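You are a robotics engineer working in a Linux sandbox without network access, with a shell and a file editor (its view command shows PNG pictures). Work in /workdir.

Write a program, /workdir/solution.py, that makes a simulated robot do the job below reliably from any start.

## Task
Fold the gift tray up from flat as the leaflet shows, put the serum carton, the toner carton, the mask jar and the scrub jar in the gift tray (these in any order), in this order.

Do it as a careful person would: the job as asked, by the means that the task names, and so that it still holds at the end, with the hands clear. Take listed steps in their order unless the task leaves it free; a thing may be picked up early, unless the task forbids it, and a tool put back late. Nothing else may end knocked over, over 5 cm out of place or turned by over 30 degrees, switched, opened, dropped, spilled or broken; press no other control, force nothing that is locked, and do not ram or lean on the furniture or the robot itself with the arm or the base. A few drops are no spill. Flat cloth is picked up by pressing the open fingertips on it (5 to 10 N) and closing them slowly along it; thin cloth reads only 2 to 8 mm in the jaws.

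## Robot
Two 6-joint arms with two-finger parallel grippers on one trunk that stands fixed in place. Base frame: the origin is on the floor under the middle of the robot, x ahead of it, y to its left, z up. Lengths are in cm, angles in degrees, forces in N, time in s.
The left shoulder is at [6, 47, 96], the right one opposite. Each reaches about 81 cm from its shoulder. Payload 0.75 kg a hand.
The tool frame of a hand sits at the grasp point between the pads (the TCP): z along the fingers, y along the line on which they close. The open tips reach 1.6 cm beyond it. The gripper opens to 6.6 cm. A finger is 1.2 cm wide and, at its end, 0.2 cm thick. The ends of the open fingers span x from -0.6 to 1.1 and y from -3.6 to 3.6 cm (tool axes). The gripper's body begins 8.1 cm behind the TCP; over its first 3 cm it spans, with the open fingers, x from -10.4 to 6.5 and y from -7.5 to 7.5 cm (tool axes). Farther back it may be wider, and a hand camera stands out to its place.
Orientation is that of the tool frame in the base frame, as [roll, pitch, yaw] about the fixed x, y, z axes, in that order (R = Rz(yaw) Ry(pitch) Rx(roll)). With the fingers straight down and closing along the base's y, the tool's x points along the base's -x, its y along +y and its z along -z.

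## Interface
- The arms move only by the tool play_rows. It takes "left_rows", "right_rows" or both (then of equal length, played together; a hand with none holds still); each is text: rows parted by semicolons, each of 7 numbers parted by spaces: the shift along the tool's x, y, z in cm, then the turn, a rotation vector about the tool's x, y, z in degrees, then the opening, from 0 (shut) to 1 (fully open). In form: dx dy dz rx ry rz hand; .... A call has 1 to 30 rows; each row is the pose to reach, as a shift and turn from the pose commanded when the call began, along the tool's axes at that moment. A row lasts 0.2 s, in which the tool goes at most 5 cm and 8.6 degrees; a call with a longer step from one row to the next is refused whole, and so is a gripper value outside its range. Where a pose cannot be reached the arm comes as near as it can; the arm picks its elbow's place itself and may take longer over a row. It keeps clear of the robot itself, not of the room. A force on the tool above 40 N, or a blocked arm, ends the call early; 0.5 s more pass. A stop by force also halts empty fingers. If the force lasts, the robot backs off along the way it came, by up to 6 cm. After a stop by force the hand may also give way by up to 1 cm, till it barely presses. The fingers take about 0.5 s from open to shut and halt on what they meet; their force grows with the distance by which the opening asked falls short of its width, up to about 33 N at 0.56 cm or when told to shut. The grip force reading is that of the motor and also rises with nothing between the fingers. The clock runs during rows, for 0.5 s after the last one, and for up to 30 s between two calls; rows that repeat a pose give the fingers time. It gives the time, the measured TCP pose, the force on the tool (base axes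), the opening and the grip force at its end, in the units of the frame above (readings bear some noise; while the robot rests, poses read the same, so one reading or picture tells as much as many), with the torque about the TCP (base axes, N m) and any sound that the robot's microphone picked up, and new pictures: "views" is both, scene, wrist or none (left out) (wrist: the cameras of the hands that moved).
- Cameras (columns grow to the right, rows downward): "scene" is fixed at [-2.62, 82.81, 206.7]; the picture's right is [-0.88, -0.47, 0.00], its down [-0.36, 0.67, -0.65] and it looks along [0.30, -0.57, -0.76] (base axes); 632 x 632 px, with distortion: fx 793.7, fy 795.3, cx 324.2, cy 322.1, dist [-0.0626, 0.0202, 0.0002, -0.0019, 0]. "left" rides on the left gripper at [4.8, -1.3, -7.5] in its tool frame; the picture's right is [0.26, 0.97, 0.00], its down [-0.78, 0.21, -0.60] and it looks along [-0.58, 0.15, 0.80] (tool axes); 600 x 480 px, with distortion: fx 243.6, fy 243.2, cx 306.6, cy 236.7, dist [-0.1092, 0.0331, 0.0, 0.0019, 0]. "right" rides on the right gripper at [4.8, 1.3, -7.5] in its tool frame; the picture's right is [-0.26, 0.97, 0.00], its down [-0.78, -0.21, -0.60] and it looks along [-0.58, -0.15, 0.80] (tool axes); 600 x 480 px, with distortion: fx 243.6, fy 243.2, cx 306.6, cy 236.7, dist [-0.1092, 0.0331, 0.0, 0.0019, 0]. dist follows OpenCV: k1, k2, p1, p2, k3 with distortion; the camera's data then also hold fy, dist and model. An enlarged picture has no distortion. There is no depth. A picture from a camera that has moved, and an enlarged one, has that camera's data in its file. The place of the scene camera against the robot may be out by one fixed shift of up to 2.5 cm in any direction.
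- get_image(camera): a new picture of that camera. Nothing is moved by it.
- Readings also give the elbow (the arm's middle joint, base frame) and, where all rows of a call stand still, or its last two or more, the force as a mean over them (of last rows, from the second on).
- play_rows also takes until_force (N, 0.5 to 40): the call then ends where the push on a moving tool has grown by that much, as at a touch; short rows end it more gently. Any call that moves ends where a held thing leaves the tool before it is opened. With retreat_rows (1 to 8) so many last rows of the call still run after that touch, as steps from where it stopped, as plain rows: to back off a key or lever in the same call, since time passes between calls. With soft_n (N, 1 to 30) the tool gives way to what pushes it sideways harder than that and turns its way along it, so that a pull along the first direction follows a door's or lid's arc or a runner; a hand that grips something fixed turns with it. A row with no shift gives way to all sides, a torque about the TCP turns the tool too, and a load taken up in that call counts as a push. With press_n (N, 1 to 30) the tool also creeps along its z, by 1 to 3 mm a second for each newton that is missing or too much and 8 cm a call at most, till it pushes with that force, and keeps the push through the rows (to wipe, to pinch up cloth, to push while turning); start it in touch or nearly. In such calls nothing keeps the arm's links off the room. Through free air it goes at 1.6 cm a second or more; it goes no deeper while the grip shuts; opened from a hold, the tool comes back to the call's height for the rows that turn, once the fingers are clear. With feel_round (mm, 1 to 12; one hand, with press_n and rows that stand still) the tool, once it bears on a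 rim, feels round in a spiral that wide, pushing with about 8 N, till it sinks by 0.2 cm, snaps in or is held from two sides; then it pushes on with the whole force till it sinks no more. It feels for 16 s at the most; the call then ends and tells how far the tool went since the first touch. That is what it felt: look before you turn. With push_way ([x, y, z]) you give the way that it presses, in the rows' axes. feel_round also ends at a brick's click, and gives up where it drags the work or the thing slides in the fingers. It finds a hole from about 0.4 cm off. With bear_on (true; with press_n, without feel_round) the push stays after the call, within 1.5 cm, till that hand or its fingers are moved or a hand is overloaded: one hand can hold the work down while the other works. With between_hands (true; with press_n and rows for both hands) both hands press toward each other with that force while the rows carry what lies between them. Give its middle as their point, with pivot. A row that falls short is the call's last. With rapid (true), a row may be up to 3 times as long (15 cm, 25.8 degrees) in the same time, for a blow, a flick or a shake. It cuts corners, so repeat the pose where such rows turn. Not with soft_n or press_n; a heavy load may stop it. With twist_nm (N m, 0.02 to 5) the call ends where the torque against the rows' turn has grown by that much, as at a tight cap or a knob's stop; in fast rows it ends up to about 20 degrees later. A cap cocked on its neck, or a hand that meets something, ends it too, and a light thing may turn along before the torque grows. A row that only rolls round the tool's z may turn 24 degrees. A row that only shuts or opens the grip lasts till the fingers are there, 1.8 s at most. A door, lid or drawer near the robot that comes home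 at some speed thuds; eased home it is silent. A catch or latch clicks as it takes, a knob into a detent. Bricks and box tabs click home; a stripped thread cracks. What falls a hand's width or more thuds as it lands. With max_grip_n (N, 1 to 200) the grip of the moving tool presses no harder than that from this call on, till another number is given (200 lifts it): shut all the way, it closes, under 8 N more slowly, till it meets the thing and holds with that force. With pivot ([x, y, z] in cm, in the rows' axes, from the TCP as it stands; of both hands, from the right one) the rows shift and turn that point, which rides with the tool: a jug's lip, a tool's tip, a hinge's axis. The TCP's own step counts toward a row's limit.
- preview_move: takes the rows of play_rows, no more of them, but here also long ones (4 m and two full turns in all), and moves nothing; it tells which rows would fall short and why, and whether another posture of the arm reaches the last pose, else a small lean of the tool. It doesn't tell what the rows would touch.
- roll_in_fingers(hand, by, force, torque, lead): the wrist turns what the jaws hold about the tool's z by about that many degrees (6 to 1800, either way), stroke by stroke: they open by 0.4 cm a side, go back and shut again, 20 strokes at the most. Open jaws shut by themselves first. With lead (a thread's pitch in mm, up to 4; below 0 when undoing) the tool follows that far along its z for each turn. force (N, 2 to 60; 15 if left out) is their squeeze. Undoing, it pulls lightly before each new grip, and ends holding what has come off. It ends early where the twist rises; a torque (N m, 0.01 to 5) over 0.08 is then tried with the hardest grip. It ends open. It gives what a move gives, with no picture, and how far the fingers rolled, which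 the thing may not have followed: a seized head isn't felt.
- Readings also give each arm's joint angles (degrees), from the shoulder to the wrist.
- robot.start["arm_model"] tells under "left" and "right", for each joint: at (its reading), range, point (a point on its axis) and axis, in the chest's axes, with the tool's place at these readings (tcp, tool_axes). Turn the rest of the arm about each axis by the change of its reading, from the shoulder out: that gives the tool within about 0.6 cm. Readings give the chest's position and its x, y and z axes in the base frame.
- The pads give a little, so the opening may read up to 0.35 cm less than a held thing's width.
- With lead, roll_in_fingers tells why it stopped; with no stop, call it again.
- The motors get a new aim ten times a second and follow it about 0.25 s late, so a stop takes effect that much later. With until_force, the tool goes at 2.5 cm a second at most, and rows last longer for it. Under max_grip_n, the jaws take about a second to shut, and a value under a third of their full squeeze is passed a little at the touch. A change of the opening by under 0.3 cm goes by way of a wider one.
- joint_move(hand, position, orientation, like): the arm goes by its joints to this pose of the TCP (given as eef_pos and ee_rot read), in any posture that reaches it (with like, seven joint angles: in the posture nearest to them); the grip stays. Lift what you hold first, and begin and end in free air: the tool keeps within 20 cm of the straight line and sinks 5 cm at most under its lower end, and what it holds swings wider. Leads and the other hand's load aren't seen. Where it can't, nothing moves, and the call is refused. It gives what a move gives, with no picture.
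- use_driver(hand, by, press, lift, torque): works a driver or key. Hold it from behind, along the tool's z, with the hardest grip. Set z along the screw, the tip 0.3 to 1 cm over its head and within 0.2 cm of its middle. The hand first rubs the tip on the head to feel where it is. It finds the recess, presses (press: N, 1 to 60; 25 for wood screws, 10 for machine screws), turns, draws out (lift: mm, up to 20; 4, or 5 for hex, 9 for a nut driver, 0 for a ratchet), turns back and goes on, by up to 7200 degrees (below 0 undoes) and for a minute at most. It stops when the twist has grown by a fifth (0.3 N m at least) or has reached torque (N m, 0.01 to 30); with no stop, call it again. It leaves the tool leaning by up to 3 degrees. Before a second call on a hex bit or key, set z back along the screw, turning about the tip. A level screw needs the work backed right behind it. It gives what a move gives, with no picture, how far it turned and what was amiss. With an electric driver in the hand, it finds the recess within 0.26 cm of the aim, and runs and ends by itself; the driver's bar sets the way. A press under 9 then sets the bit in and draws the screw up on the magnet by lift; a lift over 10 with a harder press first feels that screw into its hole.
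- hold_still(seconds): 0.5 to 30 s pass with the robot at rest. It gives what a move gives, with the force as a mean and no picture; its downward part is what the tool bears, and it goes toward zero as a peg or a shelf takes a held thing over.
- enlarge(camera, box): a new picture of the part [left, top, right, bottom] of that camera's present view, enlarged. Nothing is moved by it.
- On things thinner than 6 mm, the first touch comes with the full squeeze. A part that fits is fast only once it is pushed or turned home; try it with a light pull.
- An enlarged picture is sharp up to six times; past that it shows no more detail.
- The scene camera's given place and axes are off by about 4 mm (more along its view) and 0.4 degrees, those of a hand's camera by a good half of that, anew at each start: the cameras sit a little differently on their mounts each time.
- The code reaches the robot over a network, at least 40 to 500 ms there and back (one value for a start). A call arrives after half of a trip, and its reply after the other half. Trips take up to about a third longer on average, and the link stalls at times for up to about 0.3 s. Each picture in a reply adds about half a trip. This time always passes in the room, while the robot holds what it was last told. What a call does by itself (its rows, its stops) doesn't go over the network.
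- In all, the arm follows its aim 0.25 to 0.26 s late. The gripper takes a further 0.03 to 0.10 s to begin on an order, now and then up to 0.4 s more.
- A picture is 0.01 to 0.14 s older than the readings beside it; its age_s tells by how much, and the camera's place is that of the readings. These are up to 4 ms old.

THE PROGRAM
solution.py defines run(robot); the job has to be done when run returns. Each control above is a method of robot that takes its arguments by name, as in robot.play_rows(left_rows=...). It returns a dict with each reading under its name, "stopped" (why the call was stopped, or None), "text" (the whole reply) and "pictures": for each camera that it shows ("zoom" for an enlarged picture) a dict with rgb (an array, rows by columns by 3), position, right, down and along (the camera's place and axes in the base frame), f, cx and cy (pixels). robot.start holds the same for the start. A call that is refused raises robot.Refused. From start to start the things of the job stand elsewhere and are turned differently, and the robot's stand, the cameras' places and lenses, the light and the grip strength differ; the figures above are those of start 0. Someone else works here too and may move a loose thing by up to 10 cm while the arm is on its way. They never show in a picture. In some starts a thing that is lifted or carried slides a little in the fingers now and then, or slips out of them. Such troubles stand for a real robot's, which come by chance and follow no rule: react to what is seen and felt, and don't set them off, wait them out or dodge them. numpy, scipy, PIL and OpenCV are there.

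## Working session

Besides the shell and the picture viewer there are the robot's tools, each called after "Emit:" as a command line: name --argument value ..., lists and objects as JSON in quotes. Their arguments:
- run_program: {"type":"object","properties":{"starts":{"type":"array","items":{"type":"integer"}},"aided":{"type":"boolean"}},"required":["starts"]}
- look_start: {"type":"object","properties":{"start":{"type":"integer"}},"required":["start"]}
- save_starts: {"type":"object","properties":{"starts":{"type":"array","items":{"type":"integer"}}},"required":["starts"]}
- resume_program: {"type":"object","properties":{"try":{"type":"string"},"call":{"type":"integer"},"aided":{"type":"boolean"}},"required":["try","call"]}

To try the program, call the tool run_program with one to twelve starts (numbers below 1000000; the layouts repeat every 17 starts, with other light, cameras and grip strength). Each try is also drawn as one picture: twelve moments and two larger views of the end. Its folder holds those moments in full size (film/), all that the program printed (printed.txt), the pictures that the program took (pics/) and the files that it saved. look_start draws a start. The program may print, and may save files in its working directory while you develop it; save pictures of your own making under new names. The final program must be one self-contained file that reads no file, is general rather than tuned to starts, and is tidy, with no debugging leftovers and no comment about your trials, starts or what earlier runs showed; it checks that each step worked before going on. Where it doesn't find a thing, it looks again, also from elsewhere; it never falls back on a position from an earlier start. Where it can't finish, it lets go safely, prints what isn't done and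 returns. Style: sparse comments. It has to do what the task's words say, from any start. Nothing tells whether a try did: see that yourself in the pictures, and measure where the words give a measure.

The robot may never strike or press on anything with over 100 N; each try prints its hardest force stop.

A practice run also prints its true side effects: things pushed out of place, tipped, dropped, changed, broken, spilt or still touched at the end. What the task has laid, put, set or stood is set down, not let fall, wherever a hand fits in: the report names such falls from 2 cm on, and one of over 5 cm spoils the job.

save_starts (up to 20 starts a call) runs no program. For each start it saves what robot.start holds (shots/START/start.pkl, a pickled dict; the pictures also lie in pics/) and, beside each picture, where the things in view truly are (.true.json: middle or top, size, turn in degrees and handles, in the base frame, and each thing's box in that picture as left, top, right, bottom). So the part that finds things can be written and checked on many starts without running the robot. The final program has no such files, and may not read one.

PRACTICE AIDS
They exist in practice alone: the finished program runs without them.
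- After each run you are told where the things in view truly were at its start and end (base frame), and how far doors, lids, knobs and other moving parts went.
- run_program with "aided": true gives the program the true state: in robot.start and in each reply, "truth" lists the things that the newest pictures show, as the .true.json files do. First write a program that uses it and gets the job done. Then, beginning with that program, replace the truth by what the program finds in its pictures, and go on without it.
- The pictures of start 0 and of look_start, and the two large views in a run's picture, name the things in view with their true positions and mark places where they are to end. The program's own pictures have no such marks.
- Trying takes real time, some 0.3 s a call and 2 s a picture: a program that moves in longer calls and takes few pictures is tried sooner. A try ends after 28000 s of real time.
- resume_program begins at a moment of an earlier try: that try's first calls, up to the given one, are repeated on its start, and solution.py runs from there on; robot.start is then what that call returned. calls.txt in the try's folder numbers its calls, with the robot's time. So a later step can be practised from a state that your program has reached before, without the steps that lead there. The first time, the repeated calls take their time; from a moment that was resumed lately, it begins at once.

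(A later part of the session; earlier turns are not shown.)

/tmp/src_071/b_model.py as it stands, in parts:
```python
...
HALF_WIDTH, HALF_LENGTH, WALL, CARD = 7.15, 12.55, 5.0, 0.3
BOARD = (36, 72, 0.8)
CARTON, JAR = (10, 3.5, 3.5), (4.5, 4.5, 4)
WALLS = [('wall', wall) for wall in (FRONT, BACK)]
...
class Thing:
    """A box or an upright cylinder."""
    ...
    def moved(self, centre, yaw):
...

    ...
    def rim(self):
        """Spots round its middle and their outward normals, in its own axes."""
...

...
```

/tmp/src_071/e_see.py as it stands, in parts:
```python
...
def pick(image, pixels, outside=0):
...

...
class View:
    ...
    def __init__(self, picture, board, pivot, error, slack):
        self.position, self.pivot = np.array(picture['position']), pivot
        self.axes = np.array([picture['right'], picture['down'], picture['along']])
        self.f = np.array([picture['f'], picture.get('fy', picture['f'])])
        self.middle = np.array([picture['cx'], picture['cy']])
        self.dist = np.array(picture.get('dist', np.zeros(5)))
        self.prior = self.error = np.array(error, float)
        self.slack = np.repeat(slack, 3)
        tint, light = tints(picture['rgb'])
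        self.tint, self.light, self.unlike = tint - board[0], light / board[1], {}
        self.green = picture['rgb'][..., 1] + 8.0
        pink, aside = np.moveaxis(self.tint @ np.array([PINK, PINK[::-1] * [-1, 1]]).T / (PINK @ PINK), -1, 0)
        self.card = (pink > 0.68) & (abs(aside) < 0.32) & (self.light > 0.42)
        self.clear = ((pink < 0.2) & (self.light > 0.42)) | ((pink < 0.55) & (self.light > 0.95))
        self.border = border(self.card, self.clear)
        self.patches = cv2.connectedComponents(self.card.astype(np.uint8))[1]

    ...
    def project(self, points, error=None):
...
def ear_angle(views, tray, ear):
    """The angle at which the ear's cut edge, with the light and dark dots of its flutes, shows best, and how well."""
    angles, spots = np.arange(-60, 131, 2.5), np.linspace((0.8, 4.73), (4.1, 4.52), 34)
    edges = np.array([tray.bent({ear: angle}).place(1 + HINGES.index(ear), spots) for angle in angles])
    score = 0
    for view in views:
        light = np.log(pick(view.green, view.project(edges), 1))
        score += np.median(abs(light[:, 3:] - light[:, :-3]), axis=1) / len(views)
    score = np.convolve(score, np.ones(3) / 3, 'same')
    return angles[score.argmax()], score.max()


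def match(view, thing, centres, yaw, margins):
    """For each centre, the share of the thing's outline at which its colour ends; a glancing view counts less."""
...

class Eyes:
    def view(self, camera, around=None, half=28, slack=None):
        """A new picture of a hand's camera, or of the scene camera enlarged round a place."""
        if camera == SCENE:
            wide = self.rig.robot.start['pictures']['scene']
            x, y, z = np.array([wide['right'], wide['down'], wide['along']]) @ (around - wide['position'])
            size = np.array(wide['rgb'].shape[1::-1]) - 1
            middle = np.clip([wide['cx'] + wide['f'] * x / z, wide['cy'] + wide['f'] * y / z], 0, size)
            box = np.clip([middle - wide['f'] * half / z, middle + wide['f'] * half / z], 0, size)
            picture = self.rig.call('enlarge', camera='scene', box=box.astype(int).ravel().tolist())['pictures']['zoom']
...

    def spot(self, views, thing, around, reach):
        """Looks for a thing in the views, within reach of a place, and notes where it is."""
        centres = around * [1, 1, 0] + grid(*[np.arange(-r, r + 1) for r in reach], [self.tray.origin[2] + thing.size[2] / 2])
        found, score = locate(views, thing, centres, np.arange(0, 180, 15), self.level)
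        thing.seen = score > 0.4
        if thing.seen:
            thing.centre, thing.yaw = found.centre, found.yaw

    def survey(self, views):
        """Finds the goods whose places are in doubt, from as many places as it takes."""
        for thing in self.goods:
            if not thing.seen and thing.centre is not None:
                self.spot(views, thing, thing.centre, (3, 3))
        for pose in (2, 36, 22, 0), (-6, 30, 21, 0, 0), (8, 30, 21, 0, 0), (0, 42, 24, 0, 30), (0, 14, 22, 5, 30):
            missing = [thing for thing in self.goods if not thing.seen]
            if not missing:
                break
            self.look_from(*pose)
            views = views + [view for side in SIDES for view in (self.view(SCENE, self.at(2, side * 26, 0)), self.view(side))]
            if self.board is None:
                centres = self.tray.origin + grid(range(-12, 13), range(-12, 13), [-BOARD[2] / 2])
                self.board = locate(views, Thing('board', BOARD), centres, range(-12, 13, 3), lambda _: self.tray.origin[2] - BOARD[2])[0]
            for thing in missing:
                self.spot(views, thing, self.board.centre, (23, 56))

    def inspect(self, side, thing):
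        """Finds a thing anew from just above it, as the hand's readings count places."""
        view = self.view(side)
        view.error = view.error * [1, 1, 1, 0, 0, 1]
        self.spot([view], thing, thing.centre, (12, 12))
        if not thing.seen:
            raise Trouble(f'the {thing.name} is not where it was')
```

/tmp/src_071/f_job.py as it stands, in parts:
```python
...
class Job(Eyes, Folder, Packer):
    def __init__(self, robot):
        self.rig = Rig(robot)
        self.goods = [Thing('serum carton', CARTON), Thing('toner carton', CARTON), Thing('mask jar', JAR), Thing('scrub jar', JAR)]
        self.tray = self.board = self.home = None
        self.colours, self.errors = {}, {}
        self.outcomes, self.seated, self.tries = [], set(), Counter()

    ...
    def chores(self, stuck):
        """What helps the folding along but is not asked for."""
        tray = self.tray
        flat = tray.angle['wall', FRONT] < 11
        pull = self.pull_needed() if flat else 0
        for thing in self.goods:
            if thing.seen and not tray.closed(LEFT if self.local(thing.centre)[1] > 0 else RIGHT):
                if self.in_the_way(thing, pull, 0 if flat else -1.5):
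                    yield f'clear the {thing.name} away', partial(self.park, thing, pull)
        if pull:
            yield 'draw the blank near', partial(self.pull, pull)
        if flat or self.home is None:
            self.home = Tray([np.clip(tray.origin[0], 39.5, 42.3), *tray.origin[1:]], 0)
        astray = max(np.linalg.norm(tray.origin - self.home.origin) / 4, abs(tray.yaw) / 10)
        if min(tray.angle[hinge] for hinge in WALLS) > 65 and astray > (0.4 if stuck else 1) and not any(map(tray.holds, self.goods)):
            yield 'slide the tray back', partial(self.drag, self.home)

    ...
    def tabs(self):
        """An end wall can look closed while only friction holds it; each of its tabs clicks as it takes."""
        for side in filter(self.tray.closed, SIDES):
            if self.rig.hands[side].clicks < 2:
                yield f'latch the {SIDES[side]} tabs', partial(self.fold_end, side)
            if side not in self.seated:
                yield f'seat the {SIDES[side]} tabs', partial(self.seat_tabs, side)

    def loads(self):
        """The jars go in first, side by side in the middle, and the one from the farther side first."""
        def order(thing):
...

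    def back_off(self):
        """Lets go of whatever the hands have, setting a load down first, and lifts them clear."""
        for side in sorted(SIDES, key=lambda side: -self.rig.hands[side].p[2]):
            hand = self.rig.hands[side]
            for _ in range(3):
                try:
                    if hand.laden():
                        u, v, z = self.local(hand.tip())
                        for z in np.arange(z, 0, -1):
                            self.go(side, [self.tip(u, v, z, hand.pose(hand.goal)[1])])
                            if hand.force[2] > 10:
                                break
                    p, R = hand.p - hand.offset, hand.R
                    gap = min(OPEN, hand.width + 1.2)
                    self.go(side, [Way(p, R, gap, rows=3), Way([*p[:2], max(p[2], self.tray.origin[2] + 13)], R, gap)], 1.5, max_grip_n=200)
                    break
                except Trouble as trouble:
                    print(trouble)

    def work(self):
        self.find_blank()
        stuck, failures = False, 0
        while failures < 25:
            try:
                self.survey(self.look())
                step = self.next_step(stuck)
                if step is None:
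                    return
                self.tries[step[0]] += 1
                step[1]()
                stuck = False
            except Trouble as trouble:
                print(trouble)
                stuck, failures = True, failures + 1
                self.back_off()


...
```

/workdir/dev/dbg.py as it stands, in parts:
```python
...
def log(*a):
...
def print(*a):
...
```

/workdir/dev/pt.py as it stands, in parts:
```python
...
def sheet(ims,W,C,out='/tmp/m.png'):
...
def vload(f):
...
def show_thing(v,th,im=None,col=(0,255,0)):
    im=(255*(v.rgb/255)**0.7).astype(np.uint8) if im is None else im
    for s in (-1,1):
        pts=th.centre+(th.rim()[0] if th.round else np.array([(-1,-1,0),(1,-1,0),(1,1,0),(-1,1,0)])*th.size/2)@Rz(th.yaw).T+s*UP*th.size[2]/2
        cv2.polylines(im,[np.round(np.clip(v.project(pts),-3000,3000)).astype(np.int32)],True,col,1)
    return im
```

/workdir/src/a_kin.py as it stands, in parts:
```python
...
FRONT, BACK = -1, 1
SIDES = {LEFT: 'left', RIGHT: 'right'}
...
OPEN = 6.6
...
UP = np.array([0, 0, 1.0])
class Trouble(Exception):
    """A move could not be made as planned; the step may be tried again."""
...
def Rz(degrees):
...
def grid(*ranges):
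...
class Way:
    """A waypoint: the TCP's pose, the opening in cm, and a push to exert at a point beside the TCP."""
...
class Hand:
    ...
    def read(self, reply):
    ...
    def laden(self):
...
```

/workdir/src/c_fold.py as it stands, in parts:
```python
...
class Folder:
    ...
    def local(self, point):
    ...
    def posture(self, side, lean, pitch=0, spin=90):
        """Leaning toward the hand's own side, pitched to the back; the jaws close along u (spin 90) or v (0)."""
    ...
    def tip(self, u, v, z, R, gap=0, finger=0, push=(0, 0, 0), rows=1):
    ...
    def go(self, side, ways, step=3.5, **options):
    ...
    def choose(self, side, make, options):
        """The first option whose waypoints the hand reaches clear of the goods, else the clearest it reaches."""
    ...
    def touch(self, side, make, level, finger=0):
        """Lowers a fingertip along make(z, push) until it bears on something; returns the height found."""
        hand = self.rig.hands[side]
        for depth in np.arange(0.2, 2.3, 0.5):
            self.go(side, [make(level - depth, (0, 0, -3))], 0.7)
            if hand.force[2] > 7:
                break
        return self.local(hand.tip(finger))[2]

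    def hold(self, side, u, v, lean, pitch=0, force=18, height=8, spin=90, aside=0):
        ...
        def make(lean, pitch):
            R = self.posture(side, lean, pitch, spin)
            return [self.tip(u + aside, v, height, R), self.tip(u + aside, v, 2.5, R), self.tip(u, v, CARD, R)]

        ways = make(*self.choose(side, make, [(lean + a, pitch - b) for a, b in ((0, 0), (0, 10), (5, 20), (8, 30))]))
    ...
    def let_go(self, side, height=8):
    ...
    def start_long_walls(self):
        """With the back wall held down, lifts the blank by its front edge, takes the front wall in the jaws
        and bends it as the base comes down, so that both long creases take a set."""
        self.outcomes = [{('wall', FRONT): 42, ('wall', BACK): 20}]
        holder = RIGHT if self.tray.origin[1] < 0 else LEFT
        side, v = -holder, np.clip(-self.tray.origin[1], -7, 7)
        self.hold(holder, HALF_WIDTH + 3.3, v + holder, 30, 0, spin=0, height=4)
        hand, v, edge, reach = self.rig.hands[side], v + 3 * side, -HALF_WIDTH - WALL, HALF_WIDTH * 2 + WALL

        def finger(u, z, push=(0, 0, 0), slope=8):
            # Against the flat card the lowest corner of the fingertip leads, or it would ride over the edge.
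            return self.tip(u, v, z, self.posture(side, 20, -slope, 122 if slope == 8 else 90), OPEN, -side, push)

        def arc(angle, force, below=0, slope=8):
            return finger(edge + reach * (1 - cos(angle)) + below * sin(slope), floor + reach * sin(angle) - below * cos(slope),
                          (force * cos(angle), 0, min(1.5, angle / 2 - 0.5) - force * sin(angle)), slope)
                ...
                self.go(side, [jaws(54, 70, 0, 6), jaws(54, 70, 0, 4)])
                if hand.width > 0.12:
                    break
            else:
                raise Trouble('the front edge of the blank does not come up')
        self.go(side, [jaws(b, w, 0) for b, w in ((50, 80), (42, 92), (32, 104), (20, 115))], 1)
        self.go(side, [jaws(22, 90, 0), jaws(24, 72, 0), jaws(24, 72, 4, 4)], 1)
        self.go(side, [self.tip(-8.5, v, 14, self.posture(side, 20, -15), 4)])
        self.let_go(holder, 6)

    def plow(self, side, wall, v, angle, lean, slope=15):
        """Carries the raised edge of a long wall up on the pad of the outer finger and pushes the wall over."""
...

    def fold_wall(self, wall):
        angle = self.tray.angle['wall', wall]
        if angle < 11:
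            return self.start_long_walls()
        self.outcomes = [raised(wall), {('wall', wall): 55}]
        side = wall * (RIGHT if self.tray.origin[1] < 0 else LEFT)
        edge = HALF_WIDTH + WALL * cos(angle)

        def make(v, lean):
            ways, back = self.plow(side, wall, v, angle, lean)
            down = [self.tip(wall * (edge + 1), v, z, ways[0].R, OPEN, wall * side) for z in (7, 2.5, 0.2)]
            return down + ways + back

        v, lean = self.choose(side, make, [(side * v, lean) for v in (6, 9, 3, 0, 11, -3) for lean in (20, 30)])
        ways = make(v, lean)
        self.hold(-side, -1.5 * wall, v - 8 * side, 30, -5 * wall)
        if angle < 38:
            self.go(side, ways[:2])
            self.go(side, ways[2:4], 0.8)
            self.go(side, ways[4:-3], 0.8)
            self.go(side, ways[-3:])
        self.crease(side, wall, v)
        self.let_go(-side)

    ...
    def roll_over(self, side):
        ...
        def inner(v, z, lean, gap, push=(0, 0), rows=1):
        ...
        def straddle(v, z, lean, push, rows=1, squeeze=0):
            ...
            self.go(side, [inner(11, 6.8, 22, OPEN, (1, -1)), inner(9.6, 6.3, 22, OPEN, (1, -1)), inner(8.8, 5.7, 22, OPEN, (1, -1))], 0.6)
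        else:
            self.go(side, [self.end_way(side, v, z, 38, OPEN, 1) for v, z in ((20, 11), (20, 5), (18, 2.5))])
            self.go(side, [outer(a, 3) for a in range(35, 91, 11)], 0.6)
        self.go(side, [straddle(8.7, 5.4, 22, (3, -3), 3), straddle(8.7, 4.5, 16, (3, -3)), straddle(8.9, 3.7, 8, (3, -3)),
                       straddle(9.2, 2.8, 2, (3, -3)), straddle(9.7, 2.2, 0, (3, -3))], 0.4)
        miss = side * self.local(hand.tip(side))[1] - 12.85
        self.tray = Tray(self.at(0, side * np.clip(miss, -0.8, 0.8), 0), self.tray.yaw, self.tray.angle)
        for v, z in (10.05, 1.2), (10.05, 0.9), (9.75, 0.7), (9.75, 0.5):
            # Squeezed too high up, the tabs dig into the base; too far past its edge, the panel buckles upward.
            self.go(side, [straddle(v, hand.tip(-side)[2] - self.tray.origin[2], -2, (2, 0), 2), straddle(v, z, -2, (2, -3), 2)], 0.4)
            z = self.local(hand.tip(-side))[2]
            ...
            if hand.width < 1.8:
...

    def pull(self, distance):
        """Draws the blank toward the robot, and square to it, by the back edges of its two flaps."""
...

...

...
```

View /tmp/m.png

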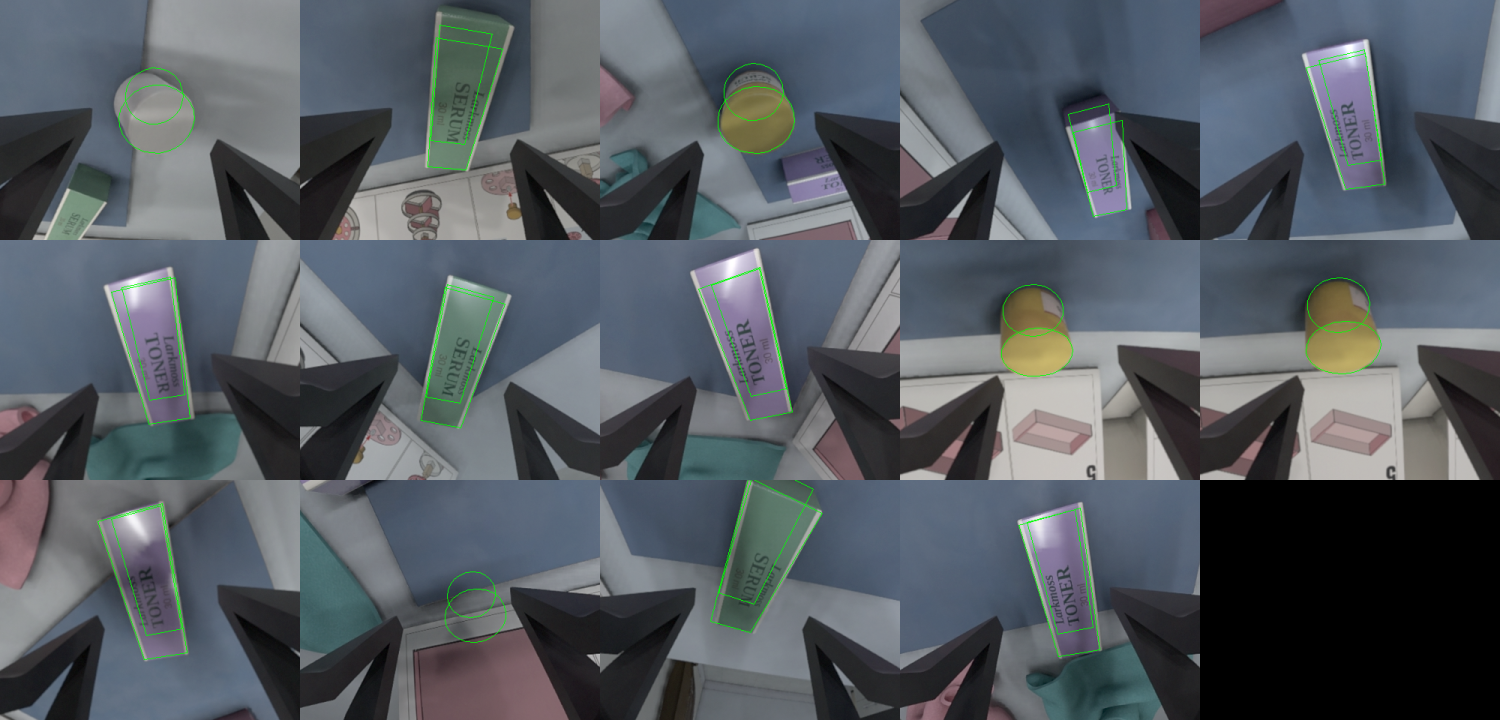

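```bash
cd /workdir; python3 - <<'E'
def sub(f,a,b,n=1):
    s=open(f).read(); assert s.count(a)>=1,(f,a); open(f,'w').write(s.replace(a,b))
sub('src/b_model.py','(4.5, 4.5, 4)','(4.3, 4.3, 4)')
E_='src/e_see.py'
sub(E_,"""        self.green = picture['rgb'][..., 1] + 8.0
""","""        self.rgb = picture['rgb'].astype(np.float32) + 8
""")
sub(E_,"pick(view.green, view","pick(view.rgb[..., 1], view")
sub(E_,"""class Eyes:
""",'''def sharpen(view, thing):
    """The thing shifted so that the rim of its top also lies on sharp edges, which a gleam on it has not."""
    image = np.log(cv2.GaussianBlur(view.rgb, (0, 0), 1))
    slope = np.hypot(cv2.Sobel(image, -1, 1, 0), cv2.Sobel(image, -1, 0, 1)).max(axis=2)
    edges = cv2.GaussianBlur(np.minimum(slope / 0.35, 1), (0, 0), 1.5)
    top = thing.rim()[0] + UP * thing.size[2] / 2
    for offsets, swing, margins in (np.linspace(-2.2, 2.2, 23), 3, [0.3, 0.7]), (np.linspace(-0.3, 0.3, 7), 1.5, [0.15, 0.3, 0.6]):
        centres, yaws = thing.centre + grid(offsets, offsets, [0]), thing.yaw + swing * np.arange(-1, 2)
        scores = np.array([match(view, thing, centres, yaw, margins)
                           + 0.7 * pick(edges, view.project(centres[:, None] + top @ Rz(yaw).T)).mean(axis=1) for yaw in yaws])
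        i, j = np.unravel_index(scores.argmax(), scores.shape)
        thing = thing.moved(centres[j], yaws[i])
    return thing.centre, thing.yaw


class Eyes:
''')
sub(E_,"def spot(self, views, thing, around, reach):","def spot(self, views, thing, around, reach, least):")
sub(E_,"thing.seen = score > 0.4","thing.seen = score > least")
sub(E_,"self.spot(views, thing, thing.centre, (3, 3))","self.spot(views, thing, thing.centre, (3, 3), 0.4)")
sub(E_,"""        for pose in (2, 36, 22, 0), (-6, 30, 21, 0, 0), (8, 30, 21, 0, 0), (0, 42, 24, 0, 30), (0, 14, 22, 5, 30):
""","""        poses = (2, 36, 22, 0), (-6, 30, 21, 0, 0), (8, 30, 21, 0, 0), (0, 42, 24, 0, 30), (0, 14, 22, 5, 30)
        for pose, least in zip(poses, (0.62, 0.62, 0.58, 0.5, 0.38)):
""")
sub(E_,"self.spot(views, thing, self.board.centre, (23, 56))","self.spot(views, thing, self.board.centre, (23, 56), least)")
sub(E_,"""        self.spot([view], thing, thing.centre, (12, 12))
        if not thing.seen:
            raise Trouble(f'the {thing.name} is not where it was')
""","""        self.spot([view], thing, thing.centre, (12, 12), 0.52 if thing.round else 0.4)
        if not thing.seen:
            thing.centre = None
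            raise Trouble(f'the {thing.name} is not where it was')
        thing.centre, thing.yaw = sharpen(view, thing)
""")
E
cat > /tmp/a.py <<'E'
exec(open('/workdir/dev/pt.py').read())
import re
ims=[]; ER=[]
for f in sorted(glob.glob('/workdir/runs/06[4-6]_*/log.txt')+glob.glob('/workdir/runs/071_*/log.txt')):
    L=open(f).read().split('\n')
    for i,l in enumerate(L):
        m=re.match(r'SPOT v(\d+) (\w+ \w+) n=1 \[(.*?)\] (-?\d+) s=([\d.]+) \(\[(.*?)\], (.*)\)',l)
        if not m: continue
        d,V=vload(f[:-7]+f'v{int(m[1]):03d}.pkl'); v=V[0]; t=np.array(m[6].split(','),float)
        th=Thing(d['name'],(4.3,4.3,4) if 'jar' in d['name'] else d['size'],*d['found'])
        n=th.moved(*sharpen(v,th))
        if np.linalg.norm(th.centre-t)<5: ER.append([np.linalg.norm((x.centre-t)[:2]) for x in (th,n)]+[0 if th.round else abs((x.yaw-float(m[7])+90)%180-90) for x in (th,n)])
        if max(np.linalg.norm((n.centre-t)[:2]),np.linalg.norm((th.centre-t)[:2]))>0.7: print(f[14:-8],m[2][:5],th.centre-t,n.centre-t); ims.append(show_thing(v,n)[20:340,100:500])
print(np.sqrt(np.mean(np.square(ER),axis=0))*10,np.max(ER,axis=0))
sheet(ims,300,5)
E
sed -i 's/v.rgb=p\[.rgb.\]; //; s/(255\*(v.rgb\/255)/(255*((v.rgb-8)\/255)/' dev/pt.py; python3 /tmp/a.py
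```

```text
065_start112 toner [-0.3  1.1  0.4] [-0.2  0.5  0.4]
065_start112 toner [0.3 0.7 0.4] [0.2 0.6 0.4]
066_start105 mask  [-0.7 -0.3 -0.1] [-0.7 -0.3 -0.1]
066_start116 mask  [ 0.4 -0.5 -0.4] [ 0.5 -0.5 -0.4]
066_start116 mask  [ 0.5 -0.6 -0.4] [ 0.6 -0.6 -0.4]
071_start106 scrub [-1.3 -0.3  0.3] [-1.  -0.3  0.3]
071_start106 scrub [-1.3 -0.4  0.3] [-1.1 -0.4  0.3]
071_start106 scrub [-1.2 -0.1  0.3] [-1.4  0.1  0.3]
071_start106 toner [0.7 1.7 0.2] [-0.7 -0.5  0.2]
071_start108 serum [-0.1 -0.9  0.2] [-0.  -1.   0.2]
071_start111 mask  [ 34.5 -54.7  -0.7] [ 34.2 -52.2  -0.7]
[ 6.   5.3 18.3 17.1] [ 1.8  1.4  9.  10.5]
```

View /tmp/m.png

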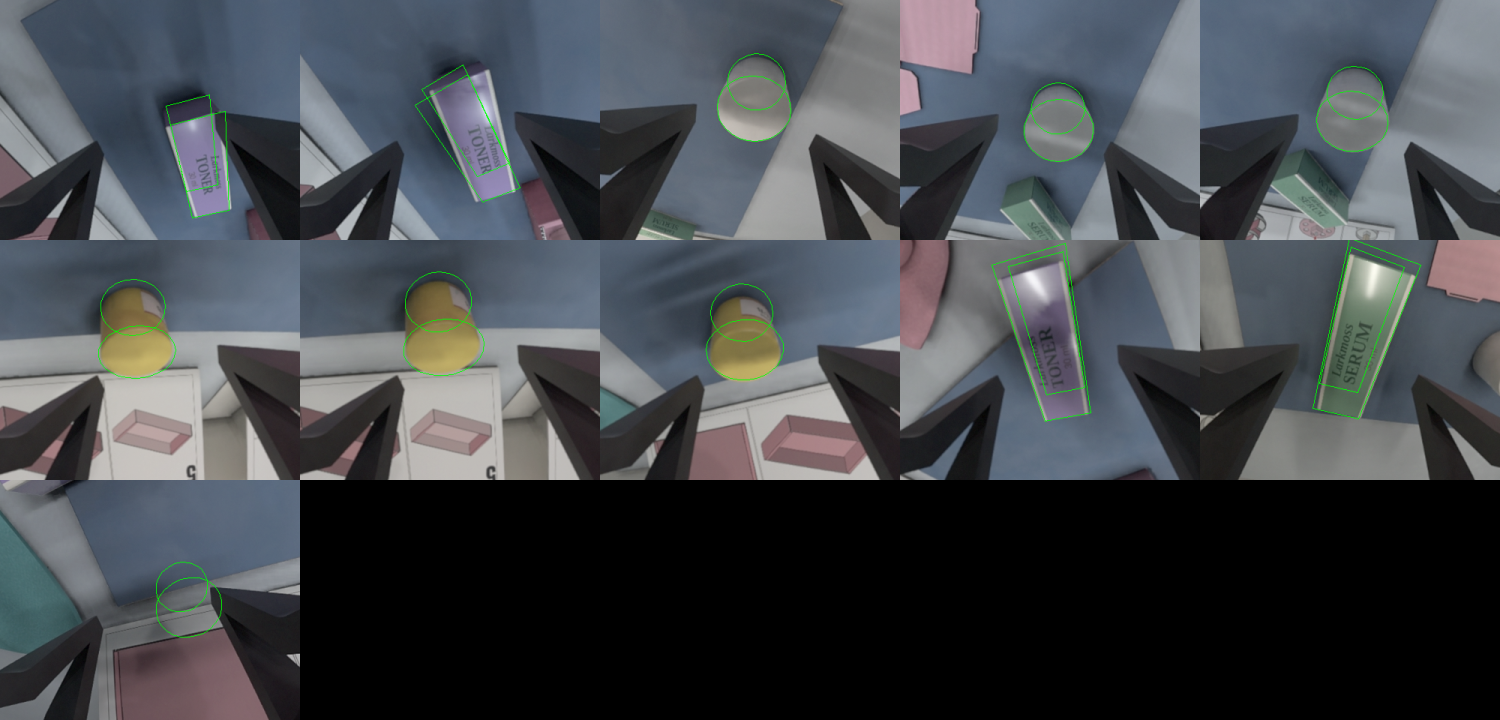

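```bash
cd /workdir; python3 - <<'E'
def sub(f,a,b,n=1):
    s=open(f).read(); assert s.count(a)>=1,(f,a); open(f,'w').write(s.replace(a,b))
E_='src/e_see.py'
s=open(E_).read()
a=s.index("    top = thing.rim()[0] + UP * thing.size[2] / 2\n    for offsets"); b=s.index("class Eyes:")
s=s[:a]+'''    top, height = thing.rim()[0] + UP * thing.size[2] / 2, thing.centre[2]
    for step, count, margins in (0.2, 11, [0.3, 0.7]), (0.1, 3, [0.15, 0.3, 0.6]):
        offsets, few = step * np.arange(-count, count + 1), step * np.arange(-4, 5)
        centres = thing.centre + grid(offsets, offsets, few if thing.round else [0])
        yaws = [0] if thing.round else thing.yaw + 15 * few
        scores = np.array([match(view, thing, centres, yaw, margins) - 0.08 * (centres[:, 2] - height) ** 2
                           + 0.7 * pick(edges, view.project(centres[:, None] + top @ Rz(yaw).T)).mean(axis=1) for yaw in yaws])
        i, j = np.unravel_index(scores.argmax(), scores.shape)
        thing = thing.moved(centres[j], yaws[i])
    return np.r_[thing.centre[:2], height], thing.yaw


'''+s[b:]
open(E_,'w').write(s)

F='src/c_fold.py'
sub(F,"""            return [self.tip(u + aside, v, height, R), self.tip(u + aside, v, 2.5, R), self.tip(u, v, CARD, R)]
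""","""            return [self.tip(u + aside, v, height, R), self.tip(u + aside, v, 2.5, R), self.tip(u, v, -1.6, R)]
""")
sub(F,"""        self.outcomes = [{('wall', FRONT): 42, ('wall', BACK): 20}]
""","")
sub(F,"""        hand, v, edge, reach = self.rig""","""        self.outcomes = [{('wall', FRONT): 42, ('wall', BACK): 20}]
        hand, v, edge, reach = self.rig""")
sub(F,"""        self.let_go(holder, 6)
""","""        self.let_go(holder, 6)
        self.sprung = Counter({FRONT: 2, BACK: 2})
""")
sub(F,"""        angle = self.tray.angle['wall', wall]
        if angle < 11:
            return self.start_long_walls()
""","""        if self.lies_flat(wall):
            return self.start_long_walls()
        self.sprung[wall] -= 1
        angle = 15 if wall == BACK else max(15, self.tray.angle['wall', wall])
""")
sub(F,"""    def fold_wall(self, wall):
""",'''    def lies_flat(self, wall):
        """A low wall looks much the same at any angle, so it counts as raised for two tries after its crease was started."""
        return self.tray.angle['wall', wall] < 30 and self.sprung[wall] <= 0

    def fold_wall(self, wall):
''')
sub(F,"wall * (edge + 1), v, z","wall * (edge + 1.7), v, z")
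s=open(F).read()
a=s.index("        for v, z in (10.05, 1.2)"); b=s.index("    def pull(")
s=s[:a]+'''        for v, z in (10.05, 1.2), (10.05, 0.9), (9.75, 0.7):
            # Squeezed too high up, the tabs dig into the base; too far past its edge, the panel buckles upward.
            self.go(side, [straddle(v, height(), -2, (2, 0), 2), straddle(v, z, -2, (2, -3), 2)], 0.4)
            z = height()
            self.go(side, [straddle(v, z, -2, (2, 0), 2), straddle(10.7, z - 0.1, -2, (1, 0), 2, 0.3),
                           straddle(11.3, z - 0.15, -2, (1, 0), 2, 0.4), straddle(11.8, z - 0.15, -2, (1, 0), 3, 0.7)], 0.4)
            if hand.width < 1.8:
                break
        for grip, force in (9, 15), (9, 17), (13, 20):
            if hand.width > 1.8 or hand.clicks >= 2:
                break
            self.go(side, [inner(11.75, height(), -1, 1, rows=3), inner(11.75, 1.7, 0, 1, rows=3)])
            self.go(side, [inner(12.25, 1.7, 0, 0, rows=7)], max_grip_n=grip)
            self.go(side, [inner(12.25, 0.5, 0, 0, (0, -force), 6)])
        z = max(0.8, height())
        self.go(side, [inner(11.6, z, 0, max(1.3, hand.width), rows=3), inner(8.6, z + 0.2, 0, OPEN, rows=4), inner(8.6, 9, 0, OPEN)], max_grip_n=200)

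    def seat_tabs(self, side):
        """Presses on the top of a closed end wall, which drives its tabs home."""
        def make(pitch, v=11.7):
            R = self.posture(side, -4, pitch)
            return [self.tip(0, side * v, z, R, push=(0, 0, -force)) for z, force in ((9, 0), (6.5, 0), (5.2, 3), (5.2, 15), (9, 0))]

        pitch, = self.choose(side, make, [(0,), (-8,), (-16,), (-24,)])
        for v in 11.7, 12.4, 11:
            ways = make(pitch, v)
            self.go(side, ways[:2])
            self.go(side, ways[2:4], 0.5)
            borne = self.local(self.rig.hands[side].tip())[2] > 4.7
            self.go(side, ways[4:])
            if borne:
                return self.seated.add(side)

'''+s[b:]
s=s.replace('''        hand = self.rig.hands[side]
        pitch, = self.choose(side, lambda pitch''','''        def height():
            return self.local(hand.tip(-side))[2]

        hand = self.rig.hands[side]
        pitch, = self.choose(side, lambda pitch''')
open(F,'w').write(s)

J='src/f_job.py'
sub(J,"self.outcomes, self.seated, self.tries = [], set(), Counter()","self.outcomes, self.seated, self.sprung, self.tries = [], set(), Counter(), Counter()")
sub(J,"flat = tray.angle['wall', FRONT] < 11","flat = self.lies_flat(FRONT)")
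sub(J,"""            if self.rig.hands[side].clicks < 2:
                yield f'latch the {SIDES[side]} tabs', partial(self.fold_end, side)
            if side not in self.seated:
                yield f'seat the {SIDES[side]} tabs', partial(self.seat_tabs, side)
""","""            if side not in self.seated:
                yield f'seat the {SIDES[side]} tabs', partial(self.seat_tabs, side)
            if self.rig.hands[side].clicks < 2:
                yield f'latch the {SIDES[side]} tabs', partial(self.fold_end, side)
""")
s=open(J).read()
a=s.index("    def back_off(self):"); b=s.index("    def work(self):")
s=s[:a]+'''    def back_off(self):
        """Lets go of whatever the hands have, setting a load down first, and lifts them clear."""
        for side in sorted(SIDES, key=lambda side: -self.rig.hands[side].p[2]):
            hand = self.rig.hands[side]
            for nearer in 0, 2, -2:
                try:
                    p, R = hand.pose(hand.goal)
                    while hand.laden() and hand.force[2] < 10 and p[2] > self.tray.origin[2] + 1:
                        p = p - 0.8 * UP
                        self.go(side, [Way(p, R, 0)])
                    gap, inward = min(OPEN, hand.width + 1.2), hand.arm.point[1] - p
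                    above = p + nearer * inward / np.linalg.norm(inward) + max(0, self.tray.origin[2] + 13 - p[2]) * UP
                    self.go(side, [Way(p, R, gap, rows=3), Way(above, R, gap)], 1.5, max_grip_n=200)
                    break
                except Trouble as trouble:
                    print(trouble)

'''+s[b:]
open(J,'w').write(s)
E
python3 /tmp/a.py; grep -n "thing.centre" src/*.py | cut -c1-170
```

```text
065_start112 toner [-0.3  1.1  0.4] [-0.2  0.5  0.4]
065_start112 toner [0.3 0.7 0.4] [-0.1  0.5  0.4]
066_start105 mask  [-0.7 -0.3 -0.1] [-0.7 -0.3 -0.1]
066_start116 mask  [ 0.5 -0.6 -0.4] [ 0.5 -0.6 -0.4]
071_start106 scrub [-1.3 -0.3  0.3] [-0.5 -0.3  0.3]
071_start106 scrub [-1.3 -0.4  0.3] [-0.6 -0.4  0.3]
071_start106 scrub [-1.2 -0.1  0.3] [-0.7 -0.1  0.3]
071_start106 toner [0.7 1.7 0.2] [-0.7 -0.5  0.2]
071_start108 serum [-0.1 -0.9  0.2] [ 0.1 -1.   0.2]
071_start111 mask  [ 34.5 -54.7  -0.7] [ 35.  -52.2  -0.7]
[ 6.   4.8 18.3  9.9] [1.8 1.  9.  4.5]
src/b_model.py:95:        if thing.centre is None or not (self.closed(LEFT) and self.closed(RIGHT)):
src/d_pack.py:22:        things = [thing for thing in self.goods if thing is not but and thing.centre is not None]
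src/d_pack.py:31:        return min([thing.distance(points).min() for thing in things if thing.centre is not None and len(points)] + [3, low])
src/d_pack.py:57:                more, pick = self.best_grip(side, thing, thing.centre, [(thing.yaw + a, abs(sin((thing.yaw + a) / 2))) for a in turns],
src/d_pack.py:91:            was = thing.moved(thing.centre, thing.yaw)
src/d_pack.py:97:            if np.linalg.norm(thing.centre - was.centre) < 2 and abs(swing) < 12:
src/d_pack.py:98:                pick.centre, pick.azimuth, put.rise = thing.centre, pick.azimuth + swing, pick.rise
src/d_pack.py:131:        thing.centre, thing.yaw = put.centre, put.azimuth
src/d_pack.py:151:                places.append((centre, there.yaw, np.linalg.norm(centre - thing.centre) / 12 + max(0, centre[0] - 52) / 4 + 5 - space))
src/e_see.py:264:    top, height = thing.rim()[0] + UP * thing.size[2] / 2, thing.centre[2]
src/e_see.py:267:        centres = thing.centre + grid(offsets, offsets, few if thing.round else [0])
src/e_see.py:273:    return np.r_[thing.centre[:2], height], thing.yaw
src/e_see.py:355:            thing.centre, thing.yaw = found.centre, found.yaw
src/e_see.py:360:            if not thing.seen and thing.centre is not None:
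src/e_see.py:361:                self.spot(views, thing, thing.centre, (3, 3), 0.4)
src/e_see.py:379:        self.spot([view], thing, thing.centre, (12, 12), 0.52 if thing.round else 0.4)
src/e_see.py:381:            thing.centre = None
src/e_see.py:383:        thing.centre, thing.yaw = sharpen(view, thing)
src/f_job.py:25:            if thing.seen and not tray.closed(LEFT if self.local(thing.centre)[1] > 0 else RIGHT):
src/f_job.py:59:            return not thing.round, thing.centre is None or self.local(thing.centre)[1] * self.tray.origin[1] > 0
```

```bash
cd /workdir; ./mk3 dev/dbg.py
```

```text
(no output)
```

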